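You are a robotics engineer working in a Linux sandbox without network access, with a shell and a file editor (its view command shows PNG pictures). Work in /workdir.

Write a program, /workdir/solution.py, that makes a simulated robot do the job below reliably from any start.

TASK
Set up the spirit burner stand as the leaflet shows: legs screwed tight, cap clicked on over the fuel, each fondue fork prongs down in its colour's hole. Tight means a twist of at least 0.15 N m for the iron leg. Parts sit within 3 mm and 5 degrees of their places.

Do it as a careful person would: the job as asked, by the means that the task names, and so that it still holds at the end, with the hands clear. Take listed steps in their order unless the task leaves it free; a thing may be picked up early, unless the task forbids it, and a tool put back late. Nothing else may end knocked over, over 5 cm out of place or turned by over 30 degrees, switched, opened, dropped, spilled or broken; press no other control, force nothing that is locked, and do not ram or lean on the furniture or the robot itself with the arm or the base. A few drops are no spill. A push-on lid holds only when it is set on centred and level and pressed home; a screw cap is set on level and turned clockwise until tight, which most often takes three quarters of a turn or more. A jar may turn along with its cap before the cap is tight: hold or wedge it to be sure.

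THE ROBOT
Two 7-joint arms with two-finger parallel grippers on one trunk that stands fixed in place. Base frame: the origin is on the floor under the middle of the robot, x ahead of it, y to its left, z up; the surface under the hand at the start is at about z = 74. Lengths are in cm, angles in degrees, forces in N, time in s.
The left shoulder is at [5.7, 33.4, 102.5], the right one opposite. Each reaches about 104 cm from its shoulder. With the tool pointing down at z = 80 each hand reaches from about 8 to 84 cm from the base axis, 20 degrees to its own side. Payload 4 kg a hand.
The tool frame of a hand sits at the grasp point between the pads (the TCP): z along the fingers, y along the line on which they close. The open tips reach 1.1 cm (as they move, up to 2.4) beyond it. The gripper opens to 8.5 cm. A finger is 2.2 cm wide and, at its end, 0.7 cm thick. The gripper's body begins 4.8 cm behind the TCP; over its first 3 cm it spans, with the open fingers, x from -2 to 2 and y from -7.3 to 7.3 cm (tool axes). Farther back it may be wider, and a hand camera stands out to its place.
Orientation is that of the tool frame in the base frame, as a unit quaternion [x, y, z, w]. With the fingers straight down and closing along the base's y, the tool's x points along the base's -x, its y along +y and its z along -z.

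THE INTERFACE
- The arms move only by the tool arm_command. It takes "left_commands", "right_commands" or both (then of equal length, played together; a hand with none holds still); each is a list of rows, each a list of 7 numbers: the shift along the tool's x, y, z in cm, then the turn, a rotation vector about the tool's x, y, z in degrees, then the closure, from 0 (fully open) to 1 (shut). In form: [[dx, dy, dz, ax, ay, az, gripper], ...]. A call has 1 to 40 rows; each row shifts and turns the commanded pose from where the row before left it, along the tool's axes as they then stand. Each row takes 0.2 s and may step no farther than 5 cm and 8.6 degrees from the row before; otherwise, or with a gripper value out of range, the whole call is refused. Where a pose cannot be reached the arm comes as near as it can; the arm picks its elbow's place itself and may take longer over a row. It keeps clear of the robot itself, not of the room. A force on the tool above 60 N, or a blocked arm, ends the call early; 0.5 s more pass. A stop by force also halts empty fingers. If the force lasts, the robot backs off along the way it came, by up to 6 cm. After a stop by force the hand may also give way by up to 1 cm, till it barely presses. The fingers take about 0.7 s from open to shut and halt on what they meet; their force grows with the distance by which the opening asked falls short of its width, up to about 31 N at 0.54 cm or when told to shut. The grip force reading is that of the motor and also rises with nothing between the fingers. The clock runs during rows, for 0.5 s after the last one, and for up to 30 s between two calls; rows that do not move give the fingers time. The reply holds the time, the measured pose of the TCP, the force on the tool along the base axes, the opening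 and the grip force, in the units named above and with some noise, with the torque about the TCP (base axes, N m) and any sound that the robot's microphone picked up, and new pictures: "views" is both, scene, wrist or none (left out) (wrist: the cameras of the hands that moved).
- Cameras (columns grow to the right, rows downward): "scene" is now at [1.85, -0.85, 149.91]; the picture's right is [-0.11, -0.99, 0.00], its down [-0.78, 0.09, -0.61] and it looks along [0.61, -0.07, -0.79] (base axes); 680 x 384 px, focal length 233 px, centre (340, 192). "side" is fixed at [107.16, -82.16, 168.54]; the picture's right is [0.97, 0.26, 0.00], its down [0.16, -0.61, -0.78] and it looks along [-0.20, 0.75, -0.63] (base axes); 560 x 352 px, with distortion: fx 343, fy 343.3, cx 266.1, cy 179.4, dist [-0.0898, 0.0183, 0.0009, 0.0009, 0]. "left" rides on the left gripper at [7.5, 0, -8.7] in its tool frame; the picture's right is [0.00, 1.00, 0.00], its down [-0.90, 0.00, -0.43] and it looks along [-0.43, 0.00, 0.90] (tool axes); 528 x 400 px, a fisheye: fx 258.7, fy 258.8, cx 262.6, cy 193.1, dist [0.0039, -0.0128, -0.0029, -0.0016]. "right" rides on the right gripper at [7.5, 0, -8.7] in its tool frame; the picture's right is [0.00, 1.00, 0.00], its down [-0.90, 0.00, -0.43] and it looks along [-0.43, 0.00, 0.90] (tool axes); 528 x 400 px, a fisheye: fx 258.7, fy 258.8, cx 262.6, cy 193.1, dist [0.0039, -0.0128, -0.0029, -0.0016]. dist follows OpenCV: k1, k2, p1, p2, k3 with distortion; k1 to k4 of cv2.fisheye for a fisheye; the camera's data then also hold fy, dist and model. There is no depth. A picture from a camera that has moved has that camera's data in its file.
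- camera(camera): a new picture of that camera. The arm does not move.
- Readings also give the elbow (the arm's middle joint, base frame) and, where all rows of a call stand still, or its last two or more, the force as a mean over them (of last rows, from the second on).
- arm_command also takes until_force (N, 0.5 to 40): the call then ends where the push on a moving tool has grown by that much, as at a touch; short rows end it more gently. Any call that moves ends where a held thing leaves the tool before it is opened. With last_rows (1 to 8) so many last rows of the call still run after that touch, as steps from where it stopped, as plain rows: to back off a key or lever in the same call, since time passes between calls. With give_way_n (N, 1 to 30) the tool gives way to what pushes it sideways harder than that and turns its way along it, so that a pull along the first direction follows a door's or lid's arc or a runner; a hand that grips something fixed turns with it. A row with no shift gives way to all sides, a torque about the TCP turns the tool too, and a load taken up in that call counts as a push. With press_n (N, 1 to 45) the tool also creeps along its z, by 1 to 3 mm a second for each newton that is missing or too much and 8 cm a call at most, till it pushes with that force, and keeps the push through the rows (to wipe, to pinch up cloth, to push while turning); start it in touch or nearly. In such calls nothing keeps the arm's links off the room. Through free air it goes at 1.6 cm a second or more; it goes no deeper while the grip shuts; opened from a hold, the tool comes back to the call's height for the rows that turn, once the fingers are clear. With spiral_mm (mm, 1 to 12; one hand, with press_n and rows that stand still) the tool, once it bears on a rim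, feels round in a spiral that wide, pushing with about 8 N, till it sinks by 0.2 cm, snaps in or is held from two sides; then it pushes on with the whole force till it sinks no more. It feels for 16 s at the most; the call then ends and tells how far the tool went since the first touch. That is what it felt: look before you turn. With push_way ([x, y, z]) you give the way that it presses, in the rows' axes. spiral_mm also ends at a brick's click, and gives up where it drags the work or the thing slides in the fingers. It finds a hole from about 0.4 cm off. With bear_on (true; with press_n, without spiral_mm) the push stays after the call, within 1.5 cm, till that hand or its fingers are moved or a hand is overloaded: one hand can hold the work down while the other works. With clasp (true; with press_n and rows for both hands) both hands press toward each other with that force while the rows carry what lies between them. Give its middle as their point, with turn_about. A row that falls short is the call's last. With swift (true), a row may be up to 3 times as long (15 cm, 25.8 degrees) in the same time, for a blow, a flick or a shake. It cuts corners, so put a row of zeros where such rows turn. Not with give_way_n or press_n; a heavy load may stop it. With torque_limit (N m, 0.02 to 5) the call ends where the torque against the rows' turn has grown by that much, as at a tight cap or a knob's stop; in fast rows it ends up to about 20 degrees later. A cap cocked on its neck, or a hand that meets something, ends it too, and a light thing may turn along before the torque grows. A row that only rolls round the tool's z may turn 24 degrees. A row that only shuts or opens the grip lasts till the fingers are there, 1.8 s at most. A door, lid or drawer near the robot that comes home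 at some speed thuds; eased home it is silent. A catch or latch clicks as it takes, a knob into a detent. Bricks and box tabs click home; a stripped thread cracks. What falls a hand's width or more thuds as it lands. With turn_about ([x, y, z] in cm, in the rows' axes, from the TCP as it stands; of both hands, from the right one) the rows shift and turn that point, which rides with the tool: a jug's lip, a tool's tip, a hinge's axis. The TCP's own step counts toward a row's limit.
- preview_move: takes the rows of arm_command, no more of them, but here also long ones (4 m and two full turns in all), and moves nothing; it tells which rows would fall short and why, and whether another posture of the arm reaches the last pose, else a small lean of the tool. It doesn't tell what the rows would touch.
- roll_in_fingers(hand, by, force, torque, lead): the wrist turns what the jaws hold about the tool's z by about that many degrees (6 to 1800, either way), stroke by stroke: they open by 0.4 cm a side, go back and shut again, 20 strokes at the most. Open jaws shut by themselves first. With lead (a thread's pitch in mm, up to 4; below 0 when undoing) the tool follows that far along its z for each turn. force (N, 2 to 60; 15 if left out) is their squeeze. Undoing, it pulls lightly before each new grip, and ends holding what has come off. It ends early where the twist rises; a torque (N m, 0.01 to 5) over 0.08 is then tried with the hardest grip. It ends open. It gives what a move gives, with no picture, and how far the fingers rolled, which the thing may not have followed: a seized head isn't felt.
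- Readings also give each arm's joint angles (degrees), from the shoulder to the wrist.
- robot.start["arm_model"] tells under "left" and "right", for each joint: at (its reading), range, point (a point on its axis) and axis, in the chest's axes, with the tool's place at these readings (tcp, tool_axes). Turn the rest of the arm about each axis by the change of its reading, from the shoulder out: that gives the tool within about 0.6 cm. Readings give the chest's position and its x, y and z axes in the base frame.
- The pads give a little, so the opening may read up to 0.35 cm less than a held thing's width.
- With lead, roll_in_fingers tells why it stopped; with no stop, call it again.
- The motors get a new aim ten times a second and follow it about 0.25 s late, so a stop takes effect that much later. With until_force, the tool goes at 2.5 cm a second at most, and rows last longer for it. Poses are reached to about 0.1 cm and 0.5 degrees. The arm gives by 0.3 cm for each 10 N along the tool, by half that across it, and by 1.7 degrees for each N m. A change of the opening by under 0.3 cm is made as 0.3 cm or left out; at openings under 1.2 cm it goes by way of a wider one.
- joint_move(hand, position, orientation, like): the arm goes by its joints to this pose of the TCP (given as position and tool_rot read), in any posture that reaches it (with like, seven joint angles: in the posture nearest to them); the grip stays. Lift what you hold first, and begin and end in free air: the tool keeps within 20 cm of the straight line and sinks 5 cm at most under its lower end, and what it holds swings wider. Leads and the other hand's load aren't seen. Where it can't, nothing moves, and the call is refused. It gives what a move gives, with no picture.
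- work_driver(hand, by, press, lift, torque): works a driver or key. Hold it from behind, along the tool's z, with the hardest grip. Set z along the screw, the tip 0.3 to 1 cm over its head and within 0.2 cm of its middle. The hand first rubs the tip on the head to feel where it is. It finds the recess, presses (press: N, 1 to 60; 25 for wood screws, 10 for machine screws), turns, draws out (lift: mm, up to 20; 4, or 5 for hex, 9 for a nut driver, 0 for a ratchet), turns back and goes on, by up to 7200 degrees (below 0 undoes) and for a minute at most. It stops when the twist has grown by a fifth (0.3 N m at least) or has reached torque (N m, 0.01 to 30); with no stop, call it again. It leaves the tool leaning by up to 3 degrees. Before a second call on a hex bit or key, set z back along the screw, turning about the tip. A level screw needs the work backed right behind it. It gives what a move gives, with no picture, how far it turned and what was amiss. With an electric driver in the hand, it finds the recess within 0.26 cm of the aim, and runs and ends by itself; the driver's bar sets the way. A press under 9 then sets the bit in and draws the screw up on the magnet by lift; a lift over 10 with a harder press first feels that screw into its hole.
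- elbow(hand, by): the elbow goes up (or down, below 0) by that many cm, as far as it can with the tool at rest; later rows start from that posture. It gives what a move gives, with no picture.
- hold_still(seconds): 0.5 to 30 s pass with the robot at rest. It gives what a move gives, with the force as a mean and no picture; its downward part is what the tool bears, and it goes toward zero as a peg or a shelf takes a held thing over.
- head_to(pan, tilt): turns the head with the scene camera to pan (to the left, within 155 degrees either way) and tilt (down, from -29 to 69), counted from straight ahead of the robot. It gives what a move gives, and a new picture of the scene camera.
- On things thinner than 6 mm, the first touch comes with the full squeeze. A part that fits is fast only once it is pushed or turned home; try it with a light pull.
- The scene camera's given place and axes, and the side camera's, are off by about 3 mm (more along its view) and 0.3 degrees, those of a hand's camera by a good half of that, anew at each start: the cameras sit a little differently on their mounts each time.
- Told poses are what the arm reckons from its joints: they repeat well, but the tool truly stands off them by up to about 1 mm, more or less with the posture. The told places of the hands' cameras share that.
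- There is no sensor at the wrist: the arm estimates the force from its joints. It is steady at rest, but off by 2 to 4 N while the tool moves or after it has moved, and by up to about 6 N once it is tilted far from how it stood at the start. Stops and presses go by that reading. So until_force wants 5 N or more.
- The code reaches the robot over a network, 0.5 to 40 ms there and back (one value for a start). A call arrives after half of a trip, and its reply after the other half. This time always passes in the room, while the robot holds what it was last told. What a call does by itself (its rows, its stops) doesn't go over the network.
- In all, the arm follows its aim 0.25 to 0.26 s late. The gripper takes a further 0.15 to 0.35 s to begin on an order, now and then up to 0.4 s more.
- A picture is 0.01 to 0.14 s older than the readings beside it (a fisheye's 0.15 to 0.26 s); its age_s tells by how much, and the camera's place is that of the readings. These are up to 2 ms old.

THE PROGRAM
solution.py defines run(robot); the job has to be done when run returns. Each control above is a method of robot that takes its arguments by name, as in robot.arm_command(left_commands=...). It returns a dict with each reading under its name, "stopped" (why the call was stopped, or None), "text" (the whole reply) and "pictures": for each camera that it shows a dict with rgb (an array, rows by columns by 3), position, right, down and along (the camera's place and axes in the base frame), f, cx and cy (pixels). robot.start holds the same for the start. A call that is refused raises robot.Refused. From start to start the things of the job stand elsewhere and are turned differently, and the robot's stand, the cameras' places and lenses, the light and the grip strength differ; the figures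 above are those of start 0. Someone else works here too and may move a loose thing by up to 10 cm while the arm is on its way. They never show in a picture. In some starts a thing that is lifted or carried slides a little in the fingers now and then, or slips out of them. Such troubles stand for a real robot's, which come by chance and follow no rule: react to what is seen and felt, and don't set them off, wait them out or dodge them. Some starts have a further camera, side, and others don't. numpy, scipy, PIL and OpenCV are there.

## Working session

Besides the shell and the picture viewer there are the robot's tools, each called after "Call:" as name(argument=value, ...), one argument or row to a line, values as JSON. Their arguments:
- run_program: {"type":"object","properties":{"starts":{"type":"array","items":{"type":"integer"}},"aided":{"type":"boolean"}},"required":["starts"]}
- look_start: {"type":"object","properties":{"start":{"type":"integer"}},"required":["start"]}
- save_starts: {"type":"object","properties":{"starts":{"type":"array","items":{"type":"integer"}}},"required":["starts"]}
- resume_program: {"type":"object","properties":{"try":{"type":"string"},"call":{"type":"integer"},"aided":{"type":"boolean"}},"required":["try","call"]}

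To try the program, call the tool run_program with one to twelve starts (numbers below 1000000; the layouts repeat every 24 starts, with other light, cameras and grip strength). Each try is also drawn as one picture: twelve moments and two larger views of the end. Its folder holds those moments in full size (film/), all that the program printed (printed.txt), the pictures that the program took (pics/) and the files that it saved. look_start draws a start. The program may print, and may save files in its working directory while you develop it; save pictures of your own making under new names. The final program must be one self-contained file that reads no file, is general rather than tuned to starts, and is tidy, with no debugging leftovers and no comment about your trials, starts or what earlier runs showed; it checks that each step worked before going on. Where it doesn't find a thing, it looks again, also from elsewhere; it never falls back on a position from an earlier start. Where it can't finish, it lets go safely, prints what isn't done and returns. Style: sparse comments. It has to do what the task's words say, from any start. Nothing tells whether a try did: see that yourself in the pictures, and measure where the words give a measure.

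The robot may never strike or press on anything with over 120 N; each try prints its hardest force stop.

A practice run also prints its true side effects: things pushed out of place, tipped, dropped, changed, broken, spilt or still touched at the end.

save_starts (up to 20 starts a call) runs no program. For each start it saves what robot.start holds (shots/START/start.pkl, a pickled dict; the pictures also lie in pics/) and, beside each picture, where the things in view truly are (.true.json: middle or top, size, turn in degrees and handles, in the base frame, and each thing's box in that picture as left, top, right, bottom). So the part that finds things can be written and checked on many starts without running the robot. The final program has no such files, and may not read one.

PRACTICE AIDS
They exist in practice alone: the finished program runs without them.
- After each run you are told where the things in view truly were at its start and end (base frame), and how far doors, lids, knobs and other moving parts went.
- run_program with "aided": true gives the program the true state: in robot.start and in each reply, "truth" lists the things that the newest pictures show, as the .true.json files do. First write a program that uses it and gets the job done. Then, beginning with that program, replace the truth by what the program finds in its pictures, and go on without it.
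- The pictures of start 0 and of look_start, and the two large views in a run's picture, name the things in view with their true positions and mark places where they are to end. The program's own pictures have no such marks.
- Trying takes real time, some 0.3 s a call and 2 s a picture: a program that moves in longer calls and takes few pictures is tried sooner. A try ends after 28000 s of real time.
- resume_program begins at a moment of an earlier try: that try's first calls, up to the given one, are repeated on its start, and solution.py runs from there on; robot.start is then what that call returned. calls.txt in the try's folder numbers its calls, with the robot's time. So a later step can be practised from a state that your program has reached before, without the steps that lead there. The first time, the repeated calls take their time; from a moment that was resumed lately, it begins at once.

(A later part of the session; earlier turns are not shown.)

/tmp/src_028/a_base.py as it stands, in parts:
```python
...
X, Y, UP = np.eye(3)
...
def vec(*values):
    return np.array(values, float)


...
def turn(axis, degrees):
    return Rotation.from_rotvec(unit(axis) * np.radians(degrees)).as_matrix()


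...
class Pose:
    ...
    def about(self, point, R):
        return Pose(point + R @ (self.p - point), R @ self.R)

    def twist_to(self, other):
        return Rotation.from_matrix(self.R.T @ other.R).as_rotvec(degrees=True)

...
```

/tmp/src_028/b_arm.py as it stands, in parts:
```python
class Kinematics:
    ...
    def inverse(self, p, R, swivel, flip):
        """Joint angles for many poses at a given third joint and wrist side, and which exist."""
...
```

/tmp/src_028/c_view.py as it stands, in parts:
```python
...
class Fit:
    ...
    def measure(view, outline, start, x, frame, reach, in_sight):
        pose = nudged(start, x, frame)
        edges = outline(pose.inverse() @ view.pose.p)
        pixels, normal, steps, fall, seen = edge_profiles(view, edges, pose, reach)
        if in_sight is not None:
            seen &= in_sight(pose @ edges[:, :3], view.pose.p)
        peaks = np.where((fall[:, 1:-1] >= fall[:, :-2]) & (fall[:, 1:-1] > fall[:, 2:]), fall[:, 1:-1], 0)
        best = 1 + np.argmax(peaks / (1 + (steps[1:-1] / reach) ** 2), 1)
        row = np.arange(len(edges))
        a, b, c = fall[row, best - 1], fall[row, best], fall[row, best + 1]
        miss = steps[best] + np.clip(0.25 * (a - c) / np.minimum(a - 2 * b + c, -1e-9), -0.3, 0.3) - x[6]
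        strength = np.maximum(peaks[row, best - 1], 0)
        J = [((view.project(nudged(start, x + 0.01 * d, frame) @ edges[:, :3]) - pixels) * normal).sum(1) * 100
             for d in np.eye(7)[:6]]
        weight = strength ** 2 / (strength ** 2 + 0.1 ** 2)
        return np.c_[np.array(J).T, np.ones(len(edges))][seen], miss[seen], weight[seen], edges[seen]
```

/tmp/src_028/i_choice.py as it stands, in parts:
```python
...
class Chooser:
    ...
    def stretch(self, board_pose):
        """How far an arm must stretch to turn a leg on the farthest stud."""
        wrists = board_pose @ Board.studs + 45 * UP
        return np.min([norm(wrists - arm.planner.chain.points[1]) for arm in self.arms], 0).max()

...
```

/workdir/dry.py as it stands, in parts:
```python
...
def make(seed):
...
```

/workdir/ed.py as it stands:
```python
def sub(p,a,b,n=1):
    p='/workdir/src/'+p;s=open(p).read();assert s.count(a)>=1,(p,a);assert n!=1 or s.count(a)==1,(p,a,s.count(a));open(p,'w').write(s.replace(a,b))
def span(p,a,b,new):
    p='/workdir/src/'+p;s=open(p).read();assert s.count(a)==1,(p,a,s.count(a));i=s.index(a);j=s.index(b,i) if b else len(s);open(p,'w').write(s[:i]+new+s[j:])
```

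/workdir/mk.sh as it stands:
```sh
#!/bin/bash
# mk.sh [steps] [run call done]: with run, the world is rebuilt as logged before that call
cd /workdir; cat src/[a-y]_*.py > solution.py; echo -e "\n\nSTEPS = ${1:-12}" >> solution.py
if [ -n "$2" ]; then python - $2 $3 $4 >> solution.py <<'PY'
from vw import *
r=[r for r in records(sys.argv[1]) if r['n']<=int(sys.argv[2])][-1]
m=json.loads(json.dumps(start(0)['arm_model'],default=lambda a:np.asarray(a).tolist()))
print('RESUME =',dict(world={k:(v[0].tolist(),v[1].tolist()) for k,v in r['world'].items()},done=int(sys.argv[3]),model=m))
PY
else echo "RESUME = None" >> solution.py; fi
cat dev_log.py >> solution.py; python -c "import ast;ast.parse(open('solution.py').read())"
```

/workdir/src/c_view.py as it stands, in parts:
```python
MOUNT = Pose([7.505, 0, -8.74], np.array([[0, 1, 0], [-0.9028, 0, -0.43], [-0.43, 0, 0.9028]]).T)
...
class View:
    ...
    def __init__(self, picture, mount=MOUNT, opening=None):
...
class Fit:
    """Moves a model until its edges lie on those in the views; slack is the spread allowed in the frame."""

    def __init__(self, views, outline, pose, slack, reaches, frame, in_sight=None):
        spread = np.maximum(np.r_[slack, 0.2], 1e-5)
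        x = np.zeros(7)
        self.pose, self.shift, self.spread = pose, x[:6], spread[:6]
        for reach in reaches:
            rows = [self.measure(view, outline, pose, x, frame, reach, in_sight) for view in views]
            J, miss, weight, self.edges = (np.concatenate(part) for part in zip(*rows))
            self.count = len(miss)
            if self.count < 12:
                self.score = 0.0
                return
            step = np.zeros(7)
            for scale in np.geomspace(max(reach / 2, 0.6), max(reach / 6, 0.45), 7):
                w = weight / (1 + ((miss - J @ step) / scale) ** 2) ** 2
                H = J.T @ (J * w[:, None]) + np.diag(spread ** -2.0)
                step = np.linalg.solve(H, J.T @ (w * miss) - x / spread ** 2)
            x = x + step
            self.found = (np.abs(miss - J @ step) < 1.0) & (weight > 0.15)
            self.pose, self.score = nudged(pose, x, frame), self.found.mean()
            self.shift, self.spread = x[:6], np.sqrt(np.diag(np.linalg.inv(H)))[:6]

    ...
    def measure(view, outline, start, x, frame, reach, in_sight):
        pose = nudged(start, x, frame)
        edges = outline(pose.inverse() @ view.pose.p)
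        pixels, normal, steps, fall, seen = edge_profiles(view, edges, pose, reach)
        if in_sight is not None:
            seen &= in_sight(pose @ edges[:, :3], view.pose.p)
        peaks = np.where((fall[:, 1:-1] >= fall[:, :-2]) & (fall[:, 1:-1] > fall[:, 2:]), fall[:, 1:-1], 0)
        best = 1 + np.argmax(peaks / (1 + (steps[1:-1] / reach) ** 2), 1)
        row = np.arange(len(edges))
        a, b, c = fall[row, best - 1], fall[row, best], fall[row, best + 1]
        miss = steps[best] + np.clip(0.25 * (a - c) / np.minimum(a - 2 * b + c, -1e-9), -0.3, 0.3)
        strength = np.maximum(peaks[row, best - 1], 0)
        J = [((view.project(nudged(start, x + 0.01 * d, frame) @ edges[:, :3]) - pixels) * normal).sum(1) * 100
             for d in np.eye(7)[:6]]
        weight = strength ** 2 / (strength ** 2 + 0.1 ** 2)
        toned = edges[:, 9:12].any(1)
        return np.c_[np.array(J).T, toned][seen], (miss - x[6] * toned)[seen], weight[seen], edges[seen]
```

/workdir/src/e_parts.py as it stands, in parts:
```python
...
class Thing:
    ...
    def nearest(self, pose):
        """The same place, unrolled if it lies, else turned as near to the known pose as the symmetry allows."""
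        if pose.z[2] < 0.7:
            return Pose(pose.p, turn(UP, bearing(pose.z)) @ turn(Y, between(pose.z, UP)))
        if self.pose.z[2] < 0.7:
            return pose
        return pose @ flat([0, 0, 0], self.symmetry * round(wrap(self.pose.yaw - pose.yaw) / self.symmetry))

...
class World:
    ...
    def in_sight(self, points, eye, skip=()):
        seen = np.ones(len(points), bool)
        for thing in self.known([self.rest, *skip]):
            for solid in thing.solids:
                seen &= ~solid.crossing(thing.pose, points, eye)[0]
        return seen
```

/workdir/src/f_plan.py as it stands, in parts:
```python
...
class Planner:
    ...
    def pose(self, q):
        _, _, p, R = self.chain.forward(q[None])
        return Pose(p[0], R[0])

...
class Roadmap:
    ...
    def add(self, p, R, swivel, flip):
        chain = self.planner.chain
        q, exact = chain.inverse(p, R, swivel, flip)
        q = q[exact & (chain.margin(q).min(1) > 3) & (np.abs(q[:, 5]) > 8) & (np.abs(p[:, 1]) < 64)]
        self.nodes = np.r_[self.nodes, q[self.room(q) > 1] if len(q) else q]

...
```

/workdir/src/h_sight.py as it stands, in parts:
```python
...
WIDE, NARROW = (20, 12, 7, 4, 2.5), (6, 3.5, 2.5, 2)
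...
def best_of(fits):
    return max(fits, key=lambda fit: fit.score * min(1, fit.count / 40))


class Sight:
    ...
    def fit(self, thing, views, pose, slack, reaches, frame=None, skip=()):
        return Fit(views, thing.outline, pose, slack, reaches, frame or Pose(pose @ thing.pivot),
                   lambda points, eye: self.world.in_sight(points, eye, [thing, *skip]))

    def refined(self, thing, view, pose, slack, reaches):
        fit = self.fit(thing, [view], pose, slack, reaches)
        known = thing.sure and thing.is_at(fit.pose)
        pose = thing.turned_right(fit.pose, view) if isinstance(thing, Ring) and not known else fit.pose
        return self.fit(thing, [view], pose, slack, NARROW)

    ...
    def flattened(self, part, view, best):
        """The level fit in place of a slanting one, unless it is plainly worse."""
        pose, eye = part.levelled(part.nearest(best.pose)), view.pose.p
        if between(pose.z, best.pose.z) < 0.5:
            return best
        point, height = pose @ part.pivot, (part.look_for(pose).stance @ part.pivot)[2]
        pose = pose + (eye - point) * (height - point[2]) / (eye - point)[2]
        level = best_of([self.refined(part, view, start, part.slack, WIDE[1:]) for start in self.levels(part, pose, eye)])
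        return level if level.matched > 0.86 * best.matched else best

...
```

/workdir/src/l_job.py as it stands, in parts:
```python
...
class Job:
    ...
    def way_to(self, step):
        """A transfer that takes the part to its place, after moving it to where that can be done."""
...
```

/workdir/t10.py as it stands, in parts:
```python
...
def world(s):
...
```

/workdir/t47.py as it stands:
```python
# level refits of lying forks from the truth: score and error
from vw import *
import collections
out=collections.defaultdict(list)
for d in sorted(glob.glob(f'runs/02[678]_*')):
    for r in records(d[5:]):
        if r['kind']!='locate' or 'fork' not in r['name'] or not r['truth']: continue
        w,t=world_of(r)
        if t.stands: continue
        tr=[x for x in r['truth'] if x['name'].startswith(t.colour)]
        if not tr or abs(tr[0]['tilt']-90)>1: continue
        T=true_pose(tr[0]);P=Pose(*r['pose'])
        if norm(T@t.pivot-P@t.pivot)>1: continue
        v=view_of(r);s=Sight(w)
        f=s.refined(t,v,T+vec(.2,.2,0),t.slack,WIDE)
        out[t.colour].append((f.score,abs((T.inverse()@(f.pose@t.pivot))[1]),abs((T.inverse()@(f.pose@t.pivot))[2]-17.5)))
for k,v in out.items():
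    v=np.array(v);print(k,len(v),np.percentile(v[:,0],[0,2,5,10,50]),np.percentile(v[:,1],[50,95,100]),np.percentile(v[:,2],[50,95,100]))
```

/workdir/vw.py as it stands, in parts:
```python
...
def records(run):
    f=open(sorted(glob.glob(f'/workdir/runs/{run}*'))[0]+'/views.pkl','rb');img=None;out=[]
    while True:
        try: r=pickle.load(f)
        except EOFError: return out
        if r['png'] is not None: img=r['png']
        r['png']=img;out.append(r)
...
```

```bash
cd /workdir && cat > /tmp/e.py <<'E'
from ed import *
sub('c_view.py','''-0.3, 0.3)
''','''-0.3, 0.3) - x[6]
''')
sub('c_view.py','''        toned = edges[:, 9:12].any(1)
        return np.c_[np.array(J).T, toned][seen], (miss - x[6] * toned)[seen], weight[seen], edges[seen]''','''        return np.c_[np.array(J).T, np.ones(len(edges))][seen], miss[seen], weight[seen], edges[seen]''')
sub('h_sight.py','''            return best
        point, height = pose @''','''            return best
        best = self.refined(part, view, part.nearest(best.pose), part.slack, NARROW)
        point, height = pose @''')
E
PYTHONPATH=. python /tmp/e.py; timeout 560 python t45.py 028_start[12] | head -50;  timeout 400 python t45.py 02[4-7]_start[4-7] | head -50
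```

```text
028_start21 34 yellow fork was 0.93 e0.2 t8 now 0.64/153 e0.2 t8 0s
028_start21 643 yellow fork was 0.93 e0.2 t8 now 0.98/153 e0.3 t7 0s
028_start23 33 yellow fork was 0.86 e0.3 t5 now 0.61/153 e0.2 t0 0s
028_start23 726 yellow fork was 0.91 e0.2 t5 now 0.88/153 e0.1 t5 0s
028_start23 734 yellow fork was 0.92 e0.2 t5 now 0.80/153 e0.1 t4 0s
028_start23 742 yellow fork was 0.92 e0.2 t5 now 0.75/153 e0.1 t5 0s
028_start23 750 yellow fork was 0.92 e0.2 t5 now 0.80/153 e0.1 t4 0s
028_start23 758 yellow fork was 0.90 e0.2 t5 now 0.66/153 e0.1 t0 0s
028_start23 766 yellow fork was 0.90 e0.2 t5 now 0.74/153 e0.1 t0 1s
028_start23 774 yellow fork was 0.90 e0.2 t5 now 0.76/153 e0.1 t0 1s
30
024_start5 306 leg 1 was 0.65 e0.1 t0 now 0.81/108 e0.7 t0 2s
024_start6 818 green fork was 0.59 e0.3 t0 now 0.87/150 e1.5 t3 2s
024_start6 821 green fork was 0.53 e0.3 t0 now 0.86/145 e0.5 t7 2s
024_start7 798 red fork was 0.62 e1.7 t0 now 0.77/124 e13.0 t0 0s
024_start7 1005 green fork was 0.63 e1.6 t0 now 0.74/113 e12.9 t0 0s
024_start7 1092 blue fork was 0.55 e1.6 t0 now 0.83/132 e12.9 t0 0s
025_start4 37 yellow fork was 0.87 e0.4 t2 now 0.74/153 e0.3 t2 1s
025_start4 390 leg 2 was 0.63 e0.1 t0 now 0.82/45 e5.1 t0 4s
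025_start4 681 yellow fork was 0.95 e0.3 t2 now 0.75/153 e0.1 t0 0s
47
```

```bash
cd /workdir && cat > /tmp/e.py <<'E'
from ed import *
sub('c_view.py','''    def __init__(self, views, outline, pose, slack, reaches, frame, in_sight=None):
        spread = np.maximum(np.r_[slack, 0.2], 1e-5)''','''    def __init__(self, views, outline, pose, slack, reaches, frame, in_sight=None, fringe=0.2):
        spread = np.maximum(np.r_[slack, fringe], 1e-5)''')
sub('c_view.py','''    """Moves a model until its edges lie on those in the views; slack is the spread allowed in the frame."""
''','''    """Moves a model until its edges lie on those in the views.

    Slack is the spread allowed in the frame, fringe that of the pixels by which all edges show too far out.
    """
''')
sub('h_sight.py','''        return Fit(views, thing.outline, pose, slack, reaches, frame or Pose(pose @ thing.pivot),
                   lambda points, eye: self.world.in_sight(points, eye, [thing, *skip]))''','''        return Fit(views, thing.outline, pose, slack, reaches, frame or Pose(pose @ thing.pivot),
                   lambda points, eye: self.world.in_sight(points, eye, [thing, *skip]),
                   0.7 if isinstance(thing, Fork) and not slack[2] else 0.2)''')
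sub('h_sight.py','fit.count / 40','fit.count / 90')
E
PYTHONPATH=. python /tmp/e.py; python t47.py; python t45.py 028_start2[13]; python vw.py 024_start7 798f 1005f 1092f
```

```text
red 151 [0.682 0.742 0.807 0.841 0.941] [0.047 0.123 0.195] [0.051 0.213 0.327]
yellow 171 [0.709 0.755 0.768 0.789 0.914] [0.039 0.125 0.259] [0.048 0.199 0.463]
green 161 [0.717 0.765 0.81  0.83  0.912] [0.045 0.121 0.204] [0.06  0.189 0.265]
blue 174 [0.711 0.762 0.783 0.825 0.921] [0.043 0.127 0.204] [0.051 0.19  0.841]
028_start21 34 yellow fork was 0.93 e0.2 t8 now 0.82/153 e0.1 t0 0s
028_start21 643 yellow fork was 0.93 e0.2 t8 now 0.97/153 e0.3 t7 0s
028_start23 33 yellow fork was 0.86 e0.3 t5 now 0.85/153 e0.1 t0 0s
028_start23 726 yellow fork was 0.91 e0.2 t5 now 0.91/153 e0.1 t0 0s
028_start23 734 yellow fork was 0.92 e0.2 t5 now 0.86/153 e0.1 t0 0s
028_start23 742 yellow fork was 0.92 e0.2 t5 now 0.88/153 e0.1 t0 0s
028_start23 750 yellow fork was 0.92 e0.2 t5 now 0.88/153 e0.0 t0 0s
028_start23 758 yellow fork was 0.90 e0.2 t5 now 0.88/153 e0.0 t0 1s
028_start23 766 yellow fork was 0.90 e0.2 t5 now 0.87/153 e0.1 t0 1s
028_start23 774 yellow fork was 0.90 e0.2 t5 now 0.86/153 e0.0 t0 1s
18
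```

View /workdir/v/a.png

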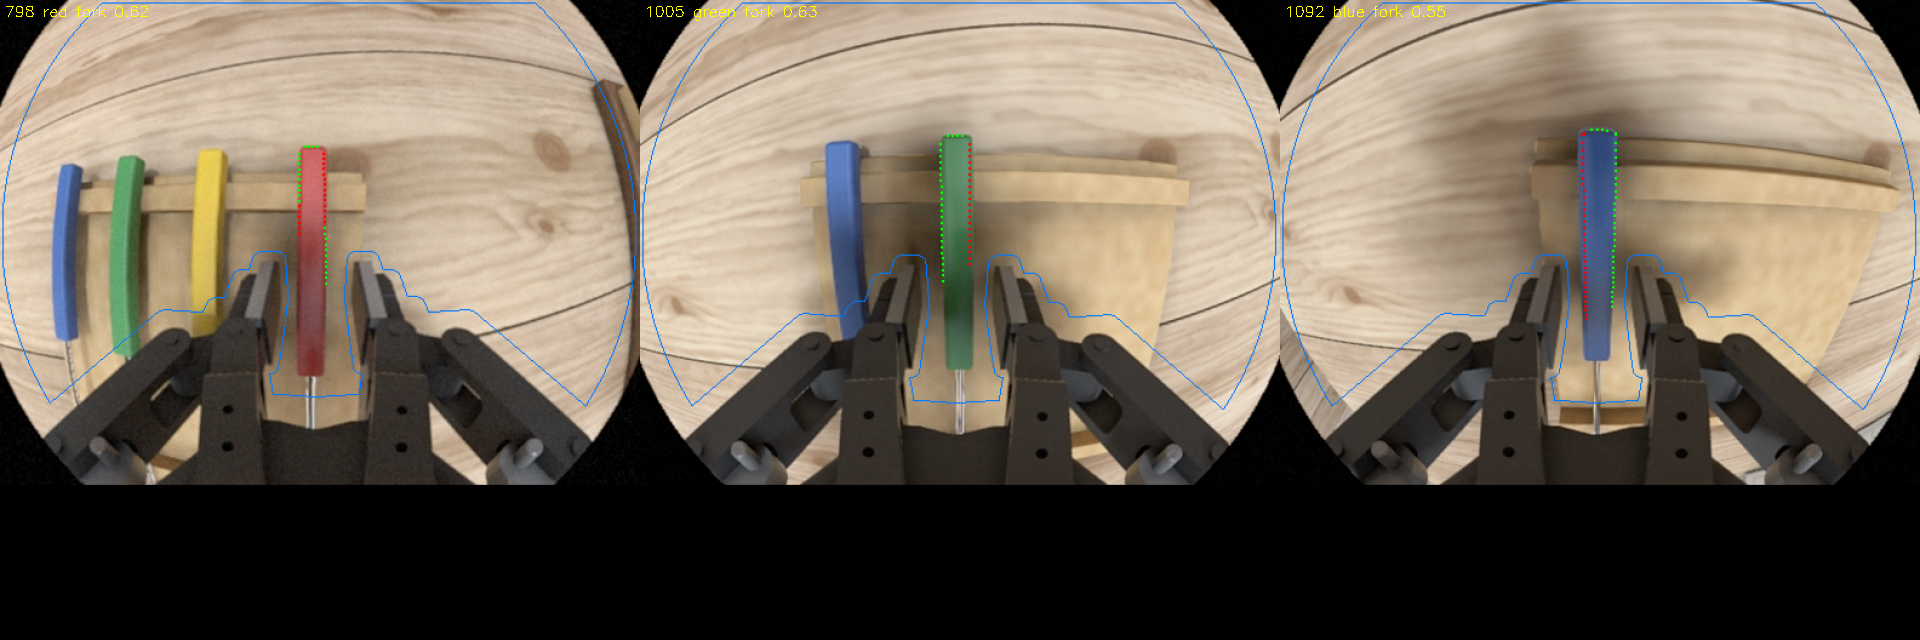

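```bash
cd /workdir && sed -n 1,30p dry.py
```

```text
# dry.py first last: plans whole jobs on disturbed layouts, with parts teleported
from t10 import *
class FakeRobot:
    class Refused(Exception): pass
    def __init__(s,st): s.start=st
def make(seed):
    s=seed%24;rng=np.random.default_rng(seed);w0,_,_=world(s)
    job=Job(FakeRobot(start(s)));w=job.world;w.low,w.high=vec(24,-62),vec(104,66)
    for a in job.arms: job.link.readings[a.hand+'_joint angles']=a.planner.parked
    for t,u in zip(w.things,w0.things): t.pose,t.sure=u.pose,True
    for t in [*w.legs,w.cup,w.tin,w.cap,w.ring,w.pot]:
        old=t.pose;c=t.centre
        for _ in range(60):
            sh=(rng.random()<.35)*rng.uniform(2,8)*heading(rng.uniform(0,360))
            p=old.about(c,turn(UP,rng.uniform(0,360) if isinstance(t,(Leg,Ring)) else rng.normal(0,15)))+sh
            P=p@t.skin
            if w.room(P[None],0.,[t])[0]>1.5 and (p@t.middle)[0]<max(c[0],88) and (P[:,:2]>w.low+2).all() and (P[:,:2]<w.high).all(): t.pose=p;break
    trail=[]
    def move(part,plan): trail.append(f'{plan.arm.hand[0].upper()}:{part.name[-5:]}>');part.pose=plan.goal
    def drag(plan): trail.append('DRAG');w.put(w.board,plan.goal)
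    job.handler.move,job.handler.drag=move,drag
    job.finder.find=lambda t:None
    return job,trail
def play(seed,upto=12):
    job,trail=make(seed);w=job.world;t0=time.process_time();bad=None
    for step in job.steps[:upto]:
        try:
            job.fetch_board()
            if step.part is w.pot: step.place=flat(step.place.p,w.board.pose.yaw+230-w.ring.pose.yaw)
            plan=job.way_to(step)
```

```bash
cd /workdir && cat > t48.py <<'E'
# planning with a leg that leans on the cap from each stud
from dry import *
from vw import records
import sys
r=[r for r in records('028_start8') if r['n']==545][0]
B=Pose(*r['world']['board'])
T=Pose([0,0,0],turn(UP,140)@turn(Y,45));T=T+(vec(48,3.3,80.2)-T@(4.7*UP));rel=B.inverse()@T
for seed in range(0,24,2):
  for tilt in (44,47):
    job,trail=make(seed);w=job.world
    if job.chooser.stretch(w.board.pose)>72.2: continue
    for st in job.steps[:5]: st.part.pose=st.pose;st.part.home=w.board.pose.inverse()@st.pose
    leg=w.legs[2];P=w.board.pose@rel;leg.pose=P.about(P@leg.pivot,turn(P.R[:,1],tilt-45))
    t0=time.time()
    try: plan=job.way_to(job.steps[5]);print(seed,tilt,'ok',trail,round(time.time()-t0))
    except Failed as e: print(seed,tilt,e,trail,round(time.time()-t0))
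E
grep -n "__main__" dry.py; timeout 560 python t48.py
```

```text
38:if __name__=='__main__':
2 44 ok ['R:leg 3>'] 3
2 47 ok ['L:leg 3>'] 2
4 44 ok ['R:leg 3>'] 2
4 47 ok ['L:leg 3>'] 2
8 44 ok ['R:leg 3>'] 2
8 47 ok ['R:leg 3>'] 2
10 44 ok ['L:leg 3>'] 2
10 47 ok ['L:leg 3>'] 2
14 44 ok ['L:leg 3>'] 2
14 47 ok ['L:leg 3>'] 2
16 44 ok ['R:leg 3>'] 2
16 47 ok ['L:leg 3>'] 2
18 44 ok ['R:leg 3>'] 2
18 47 ok ['L:leg 3>'] 2
20 44 ok ['L:leg 3>'] 2
20 47 ok ['R:leg 3>'] 2
22 44 ok ['R:leg 3>'] 3
22 47 ok ['L:leg 3>'] 2
```

```bash
cd /workdir && sed -n '495,503p' runs/028_start8/calls.txt | cut -c1-120; ./mk.sh 7 028_start8 502 5 && tail -c 300 solution.py | head -3
```

```text
495 944.1 s roll_in_fingers
496 945.4 s arm_command
497 947.9 s arm_command
498 949.8 s joint_move
499 952.8 s joint_move
500 955.9 s joint_move
501 956.9 s head_to
502 956.9 s camera
503 958.5 s arm_command
ose
        job.steps = job.steps[done:]
        STATE["n"] = 0; job.link.readings["arm_model"] = RESUME["model"]
```

Call:
resume_program(
  try="028_start8",
  call=502,
  aided=true,
)

```text
start 8: the program ran to its end; ended at 1900 s after 500 calls; force stops 0; side effects: none; picture: runs/029_start8/film.png
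truly, at the start (base frame, cm): fondue board middle [49.3, 4.7, 77.5], turned -2.0 degrees; burner cup middle [72.5, 7.6, 75.2], turned -149.0 degrees; fuel tin middle [75.3, -11.7, 75.4], turned 151.0 degrees; pot ring middle [48.9, 36.1, 74.7], turned 78.0 degrees; small caquelon middle [79.9, 48.9, 77.4], turned 63.0 degrees; red dipping fork middle [55.7, -15.1, 76.1], turned -83.0 degrees; yellow dipping fork middle [56.2, -19.3, 76.1], turned -83.0 degrees; green dipping fork middle [56.7, -23.4, 76.1], turned -83.0 degrees; blue dipping fork middle [57.2, -27.6, 76.1], turned -83.0 degrees; iron leg middle [73.6, 25.7, 75.3], turned 108.0 degrees; iron leg middle [39.7, 20.4, 75.3], turned 154.0 degrees; iron leg middle [74.1, 15.9, 75.3], turned -7.0 degrees; burner cap middle [78.2, -31.2, 75.1], turned -49.0 degrees; fork rest middle [54.5, -21.6, 75.0], turned -83.0 degrees
truly, at the end (base frame, cm): fondue board middle [49.3, 4.7, 77.5], turned -2.0 degrees; burner cup middle [45.5, 4.8, 77.2], turned -178.0 degrees; fuel tin middle [45.4, 4.9, 77.8], turned -105.0 degrees; pot ring middle [45.5, 4.8, 85.3], turned -3.0 degrees; small caquelon middle [79.9, 48.9, 77.4], turned 63.0 degrees; red dipping fork middle [55.7, -15.1, 76.1], turned -83.0 degrees; yellow dipping fork middle [56.2, -19.3, 76.1], turned -83.0 degrees; green dipping fork middle [56.7, -23.4, 76.1], turned -83.0 degrees; blue dipping fork middle [57.2, -27.6, 76.1], turned -83.0 degrees; iron leg middle [51.0, 1.4, 80.7], turned -165.0 degrees; iron leg middle [45.8, 11.2, 80.7], turned 169.0 degrees; iron leg middle [39.9, 1.8, 80.7], turned -171.0 degrees; burner cap middle [45.5, 4.8, 78.5], turned -46.0 degrees
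969 s: the leg 3 has moved
997 s: the leg 3 has moved
1237 s: the pot ring is not where it was
1324 s: the pot ring is not seen in its place
1713 s: the pot ring is nowhere to be seen
1785 s: the pot ring slipped out of the fingers
1831 s: the pot ring slipped out of the fingers
end 1900 s, cpu 77 s, calls 500
```

```bash
cd /workdir && grep -v "fit " runs/029_start8/log.txt | cut -c1-180 | head -90
```

```text
[961s c8] survey unsure: [] missing: []
[961s c8] grasp leg 3 left cost 2.4 tilt 0 to [50.9   1.38 76.  ]
[969s c13]   locate leg 3 True 0.90/138 at [48.08  3.17 80.67] by [-2.8   1.8  -1.83] 45.5deg
[969s c13] !! 969 s: the leg 3 has moved
[984s c19] survey unsure: [] missing: []
[984s c19] grasp leg 3 right cost 6.6 tilt 30 to [55. 18. 74.]
[997s c26]   locate leg 3 True 0.66/82 at [47.6   3.46 80.83] by [-0.48  0.29  0.16] 103.7deg
[997s c26] !! 997 s: the leg 3 has moved
[1010s c33] survey unsure: [] missing: []
[1010s c33] grasp leg 3 right cost 5.9 tilt 3 to [52. -9. 74.]
[1019s c38]   locate leg 3 True 0.89/101 at [47.88  3.21 80.42] by [ 0.28 -0.25 -0.41] 2.7deg
[1024s c41]   locate leg 3 True 0.78/99 at [47.91  3.17 80.3 ] by [ 0.03 -0.04 -0.12] 0.5deg
[1027s c44]   locate leg 3 True 0.73/106 at [47.78  3.28 80.58] by [-0.13  0.1   0.28] 0.9deg
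[1032s c49]   grasped 2.58
[1046s c63]   LOWERED leg 3 0.45 off [0.   0.04] F [-0.9 -2.   1.9]
[1050s c67]   locate leg 3 True 0.86/102 at [51.99 -8.85 78.7 ] by [-0.01  0.15  0.  ] 0.0deg
[1050s c67] grasp leg 3 right cost 2.2 tilt 0 to [50.9   1.38 76.  ]
[1056s c72]   locate leg 3 True 0.95/107 at [52.16 -8.92 78.7 ] by [ 0.17 -0.07  0.  ] 0.0deg
[1060s c75]   locate leg 3 True 0.95/115 at [52.16 -8.91 78.7 ] by [0.   0.01 0.  ] 0.0deg
[1063s c78]   locate leg 3 True 0.77/123 at [52.15 -8.9  78.7 ] by [-0.01  0.    0.  ] 0.0deg
[1067s c83]   grasped 2.58
[1083s c99]   LOWERED leg 3 0.98 off [0.04 0.05] F [0.2 0.3 0.5]
[1093s c100]   stopped arm_command stopped in row 8 (right hand): it sank and bears again, or is held from two sides; the commanded pose is now the measured one
[1093s c100]   spiral ['the right tool went since the first touch: [-0.14, -0.17, -0.45]', 'stopped in row 8 (right hand): it sank and bears again, or is held from two sides; the c
[1159s c101]   roll [50.91, 1.43, 83.4] ['fingers rolled: 1030.0', 'strokes: 6']
[1211s c102]   stopped roll_in_fingers the twist at the wrist rose to the torque asked for
[1211s c102]   roll [50.96, 1.41, 83.3] ['fingers rolled: 383.0', 'strokes: 5', 'stopped: the twist at the wrist rose to the torque asked for']
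[1214s c106]   locate leg 3 True 0.52/110 at [50.84  1.7  80.7 ] by [-0.12 -0.02  0.  ] 0.0deg
[1214s c106] DONE leg 3 [ 5.54 -3.2   2.  ] 135.0 lean 0.0
[1227s c112] survey unsure: [] missing: []
[1227s c112] grasp pot ring left cost 2.6 tilt 0 to [45.56  5.14 84.5 ]
[1233s c117]   locate pot ring True 0.61/176 at [48.81 36.11 74.  ] by [-0.05  0.11  0.  ] 0.9deg
[1237s c120]   locate pot ring False 0.45/151 at [48.71 36.11 74.  ] by [-0.1 -0.   0. ] 0.7deg
[1237s c120] !! 1237 s: the pot ring is not where it was
[1246s c126] survey unsure: [('pot ring', [49.0, 36.0])] missing: []
[1250s c130]   locate pot ring True 0.99/202 at [48.91 35.99 74.  ] by [ 0.1  -0.12 -0.  ] 0.8deg
[1250s c130] grasp pot ring left cost 2.8 tilt 0 to [45.56  5.14 84.5 ]
[1265s c135]   locate pot ring True 0.86/180 at [48.77 36.01 74.  ] by [-0.14  0.02 -0.  ] 2.2deg
[1269s c138]   locate pot ring True 0.86/153 at [48.8 36.  74. ] by [ 0.03 -0.02 -0.  ] 0.3deg
[1272s c141]   locate pot ring True 0.88/142 at [48.77 35.97 74.  ] by [-0.03 -0.03  0.  ] 1.5deg
[1277s c146]   grasped 4.28
[1293s c162]   LOWERED pot ring 0.97 off [0.08 0.03] F [-1.4  1.4 -3.3]
[1297s c163]   stopped arm_command stopped in row 8 (left hand): it sank and bears again, or is held from two sides; the commanded pose is now the measured one
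[1297s c163]   spiral ['the left tool went since the first touch: [0.05, -0.23, -0.57]', 'stopped in row 8 (left hand): it sank and bears again, or is held from two sides; the comm
[1301s c167]   locate pot ring False 0.36/163 at [45.56  4.66 84.5 ] by [ 0.07 -0.17 -0.  ] 0.8deg
[1307s c171]   locate pot ring False 0.32/187 at [45.6   4.64 84.5 ] by [ 0.09 -0.16  0.  ] 1.5deg
[1311s c174]   locate pot ring False 0.37/173 at [45.6   4.21 84.5 ] by [ 0.11 -0.58  0.  ] 3.7deg
[1324s c178]   locate pot ring False 0.34/173 at [45.77  4.66 84.5 ] by [ 0.29 -0.03  0.  ] 3.4deg
[1324s c178] !! 1324 s: the pot ring is not seen in its place
[1334s c184] survey unsure: [('board', [50.0, 5.0]), ('pot ring', [45.0, 5.0])] missing: []
[1341s c188]   locate board True 0.98/181 at [50.52  4.54 76.  ] by [ 0.05  0.03 -0.  ] 0.0deg
[1344s c191]   locate pot ring False 0.41/198 at [45.94  4.48 84.5 ] by [ 0.46 -0.22  0.  ] 6.0deg
[1349s c194]   locate pot ring False 0.36/197 at [45.57  4.6  84.5 ] by [ 0.09 -0.1   0.  ] 4.6deg
[1354s c197]   locate pot ring False 0.41/202 at [45.61  4.72 84.5 ] by [ 0.09 -0.    0.  ] 6.0deg
[1359s c200]   locate pot ring False 0.37/197 at [45.58  4.57 84.5 ] by [ 0.05 -0.15  0.  ] 4.1deg
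[1367s c204] survey unsure: [('pot ring', [25.0, -54.0])] missing: []
[1372s c208]   locate pot ring False 0.19/204 at [ 25.66 -54.15  74.  ] by [ 1.03 -0.06 -0.  ] 54.8deg
[1376s c211]   locate pot ring False 0.27/202 at [ 23.92 -54.07  74.  ] by [-0.71  0.02  0.  ] 52.8deg
[1380s c214] survey unsure: [('pot ring', [93.0, -55.0])] missing: []
[1386s c218]   locate pot ring False 0.28/158 at [ 93.68 -55.78  74.  ] by [ 0.78 -0.61  0.  ] 22.0deg
[1404s c223]   locate pot ring False 0.25/158 at [ 93.27 -54.09  74.  ] by [0.37 1.08 0.  ] 19.0deg
[1423s c228] survey unsure: [('pot ring', [53.0, 8.0])] missing: []
[1429s c232]   locate pot ring False 0.21/160 at [46.55 15.51 76.  ] by [-6.03  7.29  0.  ] 1.4deg
[1435s c236]   locate pot ring False 0.22/114 at [51.29 20.47 74.  ] by [-1.3  12.24 -2.  ] 13.7deg
[1443s c240] survey unsure: [('pot ring', [53.0, 12.0])] missing: []
[1449s c244]   locate pot ring False 0.19/132 at [54.36  6.09 76.  ] by [ 0.98 -5.61  0.  ] 19.4deg
[1454s c247]   locate pot ring False 0.19/194 at [50.88 14.46 76.  ] by [-2.51  2.77  0.  ] 71.1deg
[1463s c250] survey unsure: [('pot ring', [100.0, 64.0])] missing: []
[1468s c253] survey unsure: [('pot ring', [57.0, -56.0])] missing: []
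[1480s c258]   locate pot ring False 0.19/193 at [ 54.27 -56.21  74.  ] by [-2.71 -0.62  0.  ] 43.2deg
[1484s c261]   locate pot ring False 0.24/199 at [ 57.84 -57.83  74.  ] by [ 0.87 -2.24  0.  ] 1.1deg
[1488s c264] survey unsure: [('pot ring', [24.0, 28.0])] missing: []
[1493s c268]   locate pot ring False 0.20/204 at [25.52 28.49 74.  ] by [ 1.28  0.53 -0.  ] 14.9deg
[1497s c271]   locate pot ring False 0.19/202 at [23.52 28.2  74.  ] by [-0.72  0.24 -0.  ] 44.2deg
[1508s c275] survey unsure: [('pot ring', [25.0, -45.0])] missing: []
[1523s c280]   locate pot ring False 0.18/202 at [ 25.65 -46.24  74.  ] by [ 0.46 -1.12  0.  ] 3.9deg
[1534s c284]   locate pot ring False 0.21/180 at [ 24.81 -43.23  74.  ] by [-0.38  1.89 -0.  ] 12.5deg
[1538s c287] survey unsure: [('pot ring', [71.0, -55.0])] missing: []
[1545s c290]   locate pot ring False 0.26/202 at [ 71.88 -55.7   74.  ] by [ 0.67 -0.34  0.  ] 23.9deg
[1549s c293]   locate pot ring False 0.24/174 at [ 62.64 -55.57  74.  ] by [-8.57 -0.21  0.  ] 37.3deg
[1561s c297] survey unsure: [('pot ring', [25.0, -54.0])] missing: []
[1564s c300]   locate pot ring False 0.21/200 at [ 24.73 -54.18  74.  ] by [ 0.05 -0.04 -0.  ] 38.4deg
[1568s c303]   locate pot ring False 0.27/198 at [ 23.95 -54.06  74.  ] by [-0.74  0.09  0.  ] 58.7deg
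[1572s c306] survey unsure: [('pot ring', [89.0, -55.0])] missing: []
[1580s c310]   locate pot ring False 0.25/196 at [ 86.85 -56.53  74.  ] by [-2.41 -1.12  0.  ] 53.3deg
[1589s c314]   locate pot ring False 0.28/149 at [101.18 -55.71  74.  ] by [11.92 -0.29  0.  ] 56.0deg
[1596s c318] survey unsure: [('pot ring', [32.0, -55.0])] missing: []
[1599s c321]   locate pot ring False 0.19/192 at [ 24.34 -45.66  74.  ] by [-7.47  9.59 -0.  ] 12.2deg
[1603s c324]   locate pot ring False 0.23/204 at [ 30.82 -56.79  74.  ] by [-0.99 -1.55 -0.  ] 30.0deg
[1609s c328] survey unsure: [('pot ring', [53.0, 12.0])] missing: []
```

```bash
cd /workdir && python vw.py 029_start8 120 167:ring 171:ring 191 && python - <<'E'
from vw import *
last=None
for r in records('029_start8'):
    m=Pose(*r['tool']).inverse()@Pose(*r['cam'])
    k=(tuple(m.p.round(2)),tuple(MOUNT.twist_to(m).round(2)))
    if k!=last and r['n']<260: print(r['n'],m.p,MOUNT.twist_to(m))
    last=k
print()
seen=set()
for r in records('028_start8'):
    m=Pose(*r['tool']).inverse()@Pose(*r['cam'])
    k=(tuple(m.p.round(2)),tuple(MOUNT.twist_to(m).round(2)))
    if k not in seen: print(r['n'],m.p,MOUNT.twist_to(m))
    seen.add(k)
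E
```

```text
13 [ 7.505 -0.    -8.74 ] [ 0. -0.  0.]
44 [ 7.505 -0.    -8.74 ] [ 0.  0. -0.]
52 [ 7.505  0.    -8.74 ] [ 0. -0.  0.]
67 [ 7.505  0.    -8.74 ] [0. 0. 0.]
72 [ 7.505  0.    -8.74 ] [-0. -0. -0.]
93 [ 7.505  0.    -8.74 ] [-0. -0.  0.]
106 [ 7.505  0.    -8.74 ] [0. 0. 0.]
120 [ 7.505  0.    -8.74 ] [-0. -0. -0.]
130 [ 7.573  0.019 -8.359] [0.061 0.151 0.084]
171 [ 7.558  0.017 -8.355] [0.06  0.163 0.139]
174 [ 7.547  0.017 -8.355] [0.098 0.177 0.155]
178 [ 7.546  0.017 -8.355] [0.121 0.196 0.177]
188 [ 7.544  0.014 -8.355] [0.138 0.224 0.182]
191 [ 7.543  0.014 -8.356] [0.149 0.228 0.183]
194 [ 7.541  0.013 -8.357] [0.163 0.234 0.178]
197 [ 7.541  0.012 -8.357] [0.168 0.236 0.178]
208 [ 7.563  0.217 -8.675] [ 0.033 -0.007 -0.054]
211 [ 7.557  0.182 -8.666] [ 0.075  0.102 -0.14 ]
218 [ 7.558  0.181 -8.665] [ 0.103  0.11  -0.141]
223 [ 7.56   0.179 -8.663] [ 0.107  0.109 -0.148]
232 [ 7.541  0.012 -8.357] [0.168 0.236 0.178]
258 [ 7.558  0.177 -8.666] [ 0.135  0.128 -0.143]

22 [ 7.54   0.172 -8.662] [ 0.139  0.157 -0.144]
25 [ 7.537  0.17  -8.663] [ 0.166  0.168 -0.146]
28 [ 7.536  0.169 -8.664] [ 0.177  0.171 -0.147]
31 [ 7.536  0.168 -8.665] [ 0.188  0.175 -0.147]
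34 [ 7.535  0.168 -8.667] [ 0.201  0.176 -0.15 ]
37 [ 7.535  0.167 -8.667] [ 0.204  0.179 -0.157]
46 [ 7.55   0.026 -8.346] [0.06  0.129 0.171]
50 [ 7.547  0.023 -8.346] [0.063 0.148 0.179]
54 [ 7.546  0.021 -8.349] [0.092 0.182 0.195]
57 [ 7.544  0.018 -8.35 ] [0.109 0.199 0.187]
60 [ 7.543  0.017 -8.352] [0.129 0.214 0.193]
72 [ 7.543  0.016 -8.353] [0.134 0.227 0.203]
```

View /workdir/v/a.png

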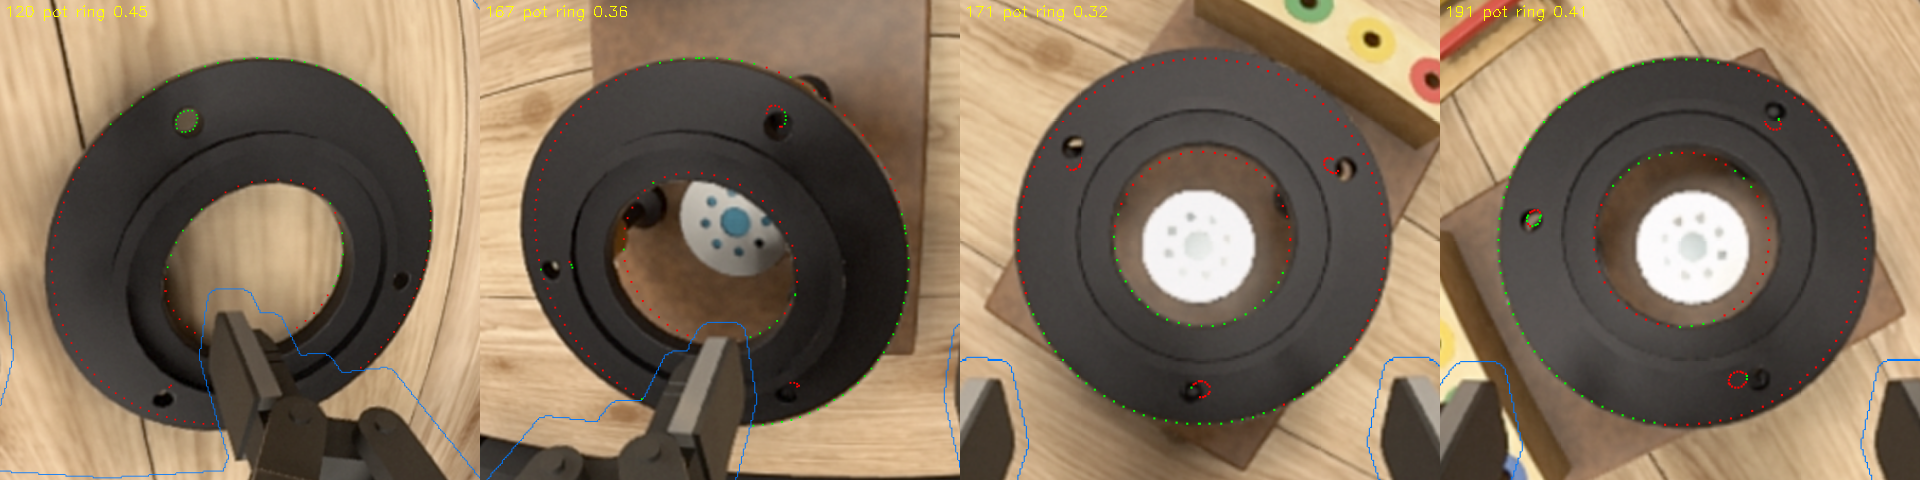

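```bash
cd /workdir && awk '/c146\]/{f=1} /c167\]/{f=0} f' runs/029_start8/log.txt | cut -c1-170; echo; grep -v "fit " runs/029_start8/log.txt | cut -c1-150 | awk '/nowhere/{f=1} f' | head -40;  python vw.py 029_start8 149:ringf 153:boardf 156:ringf 156:boardf
```

```text
[1277s c146]   grasped 4.28
[1279s c149]     fit pot ring hand 0.85/124 [-0.02  0.08 -0.01  0.01 -0.05 -0.22] sd [0.03 0.02 0.03 0.18 0.22 0.32]
[1279s c149]     fit pot ring hand 0.92/123 [-0.27  0.08 -0.01  0.1  -0.14  2.34] sd [0.03 0.02 0.03 0.19 0.25 0.28]
[1285s c153]     fit pot ring hand 0.76/124 [-0.   -0.01 -0.01 -0.11 -0.14  0.03] sd [0.03 0.02 0.03 0.2  0.24 0.34]
[1285s c153]     fit pot ring hand 0.85/123 [-0.23 -0.01  0.   -0.05 -0.32  2.51] sd [0.03 0.02 0.03 0.2  0.26 0.29]
[1285s c153]     fit board aim 0.99/76 [-0.06 -0.3  -0.    0.    0.    0.08] sd [0.02 0.02 0.   0.   0.   0.15]
[1287s c156]     fit pot ring hand 0.77/124 [ 0.01 -0.02 -0.   -0.07 -0.15 -0.02] sd [0.03 0.02 0.03 0.2  0.25 0.29]
[1287s c156]     fit pot ring hand 0.77/123 [-0.23 -0.01  0.01  0.03 -0.28  2.47] sd [0.03 0.02 0.03 0.21 0.29 0.34]
[1287s c156]     fit board aim 0.98/130 [-0.01 -0.01 -0.    0.    0.    0.01] sd [0.02 0.02 0.   0.   0.   0.11]
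[1293s c162]   LOWERED pot ring 0.97 off [0.08 0.03] F [-1.4  1.4 -3.3]
[1297s c163]   stopped arm_command stopped in row 8 (left hand): it sank and bears again, or is held from two sides; the commanded pose is now the measured one
[1297s c163]   spiral ['the left tool went since the first touch: [0.05, -0.23, -0.57]', 'stopped in row 8 (left hand): it sank and bears again, or is held from two sides

[1713s c381] !! 1713 s: the pot ring is nowhere to be seen
[1729s c388] survey unsure: [('pot ring', [89.0, 65.0])] missing: []
[1740s c393]   locate pot ring False 0.23/202 at [88.98 64.59 74.  ] by [ 0.15 -0.66 -0.  ] 45.9deg
[1750s c397]   locate pot ring False 0.28/158 at [102.29  63.22  74.  ] by [13.46 -2.03  0.  ] 68.0deg
[1759s c402]   locate pot ring False 0.31/194 at [45.6   4.68 84.5 ] by [ 0.08 -0.04  0.  ] 3.6deg
[1764s c405]   locate pot ring True 0.86/196 at [45.65  4.61 85.06] by [ 0.13 -0.11  0.56] 6.1deg
[1764s c405] grasp pot ring left cost 1.8 tilt 5 to [45.53  4.73 84.5 ]
[1771s c409]   locate pot ring True 0.88/177 at [45.63  4.66 85.03] by [-0.02  0.05 -0.03] 0.6deg
[1775s c412]   locate pot ring True 0.85/151 at [45.62  4.65 85.1 ] by [-0.01 -0.01  0.07] 0.3deg
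[1778s c415]   locate pot ring True 0.81/144 at [45.58  4.66 85.15] by [-0.04  0.    0.06] 0.2deg
[1783s c420]   grasped 4.28
[1784s c421]   stopped arm_command stopped in row 5 (left hand): the held thing left the tool; the commanded pose is now the measured one
[1785s c422] !! 1785 s: the pot ring slipped out of the fingers
[1802s c430]   LANDED [('pot ring', [45.6, 4.6, 85.9], 5)]
[1802s c430] survey unsure: [('pot ring', [46.0, 5.0])] missing: []
[1809s c435]   locate pot ring True 0.85/196 at [45.6   4.47 85.08] by [ 0.08 -0.2  -4.11] 1.7deg
[1809s c435] grasp pot ring left cost 2.0 tilt 6 to [45.53  4.73 84.5 ]
[1816s c439]   locate pot ring True 0.81/177 at [45.57  4.6  85.07] by [-0.04  0.12 -0.01] 2.5deg
[1820s c442]   locate pot ring True 0.82/153 at [45.56  4.58 85.12] by [-0.01 -0.02  0.05] 0.3deg
[1823s c445]   locate pot ring True 0.80/143 at [45.55  4.55 85.15] by [-0.01 -0.03  0.03] 1.4deg
[1828s c450]   grasped 4.28
[1830s c451]   stopped arm_command stopped in row 5 (left hand): the held thing left the tool; the commanded pose is now the measured one
[1831s c452] !! 1831 s: the pot ring slipped out of the fingers
[1842s c458]   LANDED [('pot ring', [45.7, 4.5, 85.9], 5)]
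[1842s c458] survey unsure: [('pot ring', [46.0, 5.0])] missing: []
[1849s c463]   locate pot ring True 0.88/199 at [45.73  4.47 85.09] by [ 0.21 -0.11 -3.71] 1.6deg
[1849s c463] grasp pot ring left cost 2.0 tilt 6 to [45.53  4.73 84.5 ]
[1856s c467]   locate pot ring True 0.80/181 at [45.68  4.55 85.1 ] by [-0.05  0.08  0.01] 3.0deg
[1860s c470]   locate pot ring True 0.82/154 at [45.68  4.51 85.13] by [ 0.   -0.03  0.03] 0.5deg
[1863s c473]   locate pot ring True 0.78/140 at [45.67  4.54 85.16] by [-0.01  0.03  0.03] 0.9deg
[1868s c478]   grasped 4.28
[1882s c493]   LOWERED pot ring 0.94 off [0.05 0.  ] F [-0.7  1.3 -1.6]
[1890s c494]   stopped arm_command stopped in row 8 (left hand): it sank and bears again, or is held from two sides; the commanded pose is now the mea
[1890s c494]   spiral ['the left tool went since the first touch: [-0.04, -0.15, -0.85]', 'stopped in row 8 (left hand): it sank and bears again, or i
[1894s c498]   locate pot ring True 0.82/160 at [45.46  4.73 84.5 ] by [-0.09 -0.01 -0.  ] 1.5deg
[1894s c498] DONE pot ring [ 0.   0.  10.5] -120.0 lean 0.0
```

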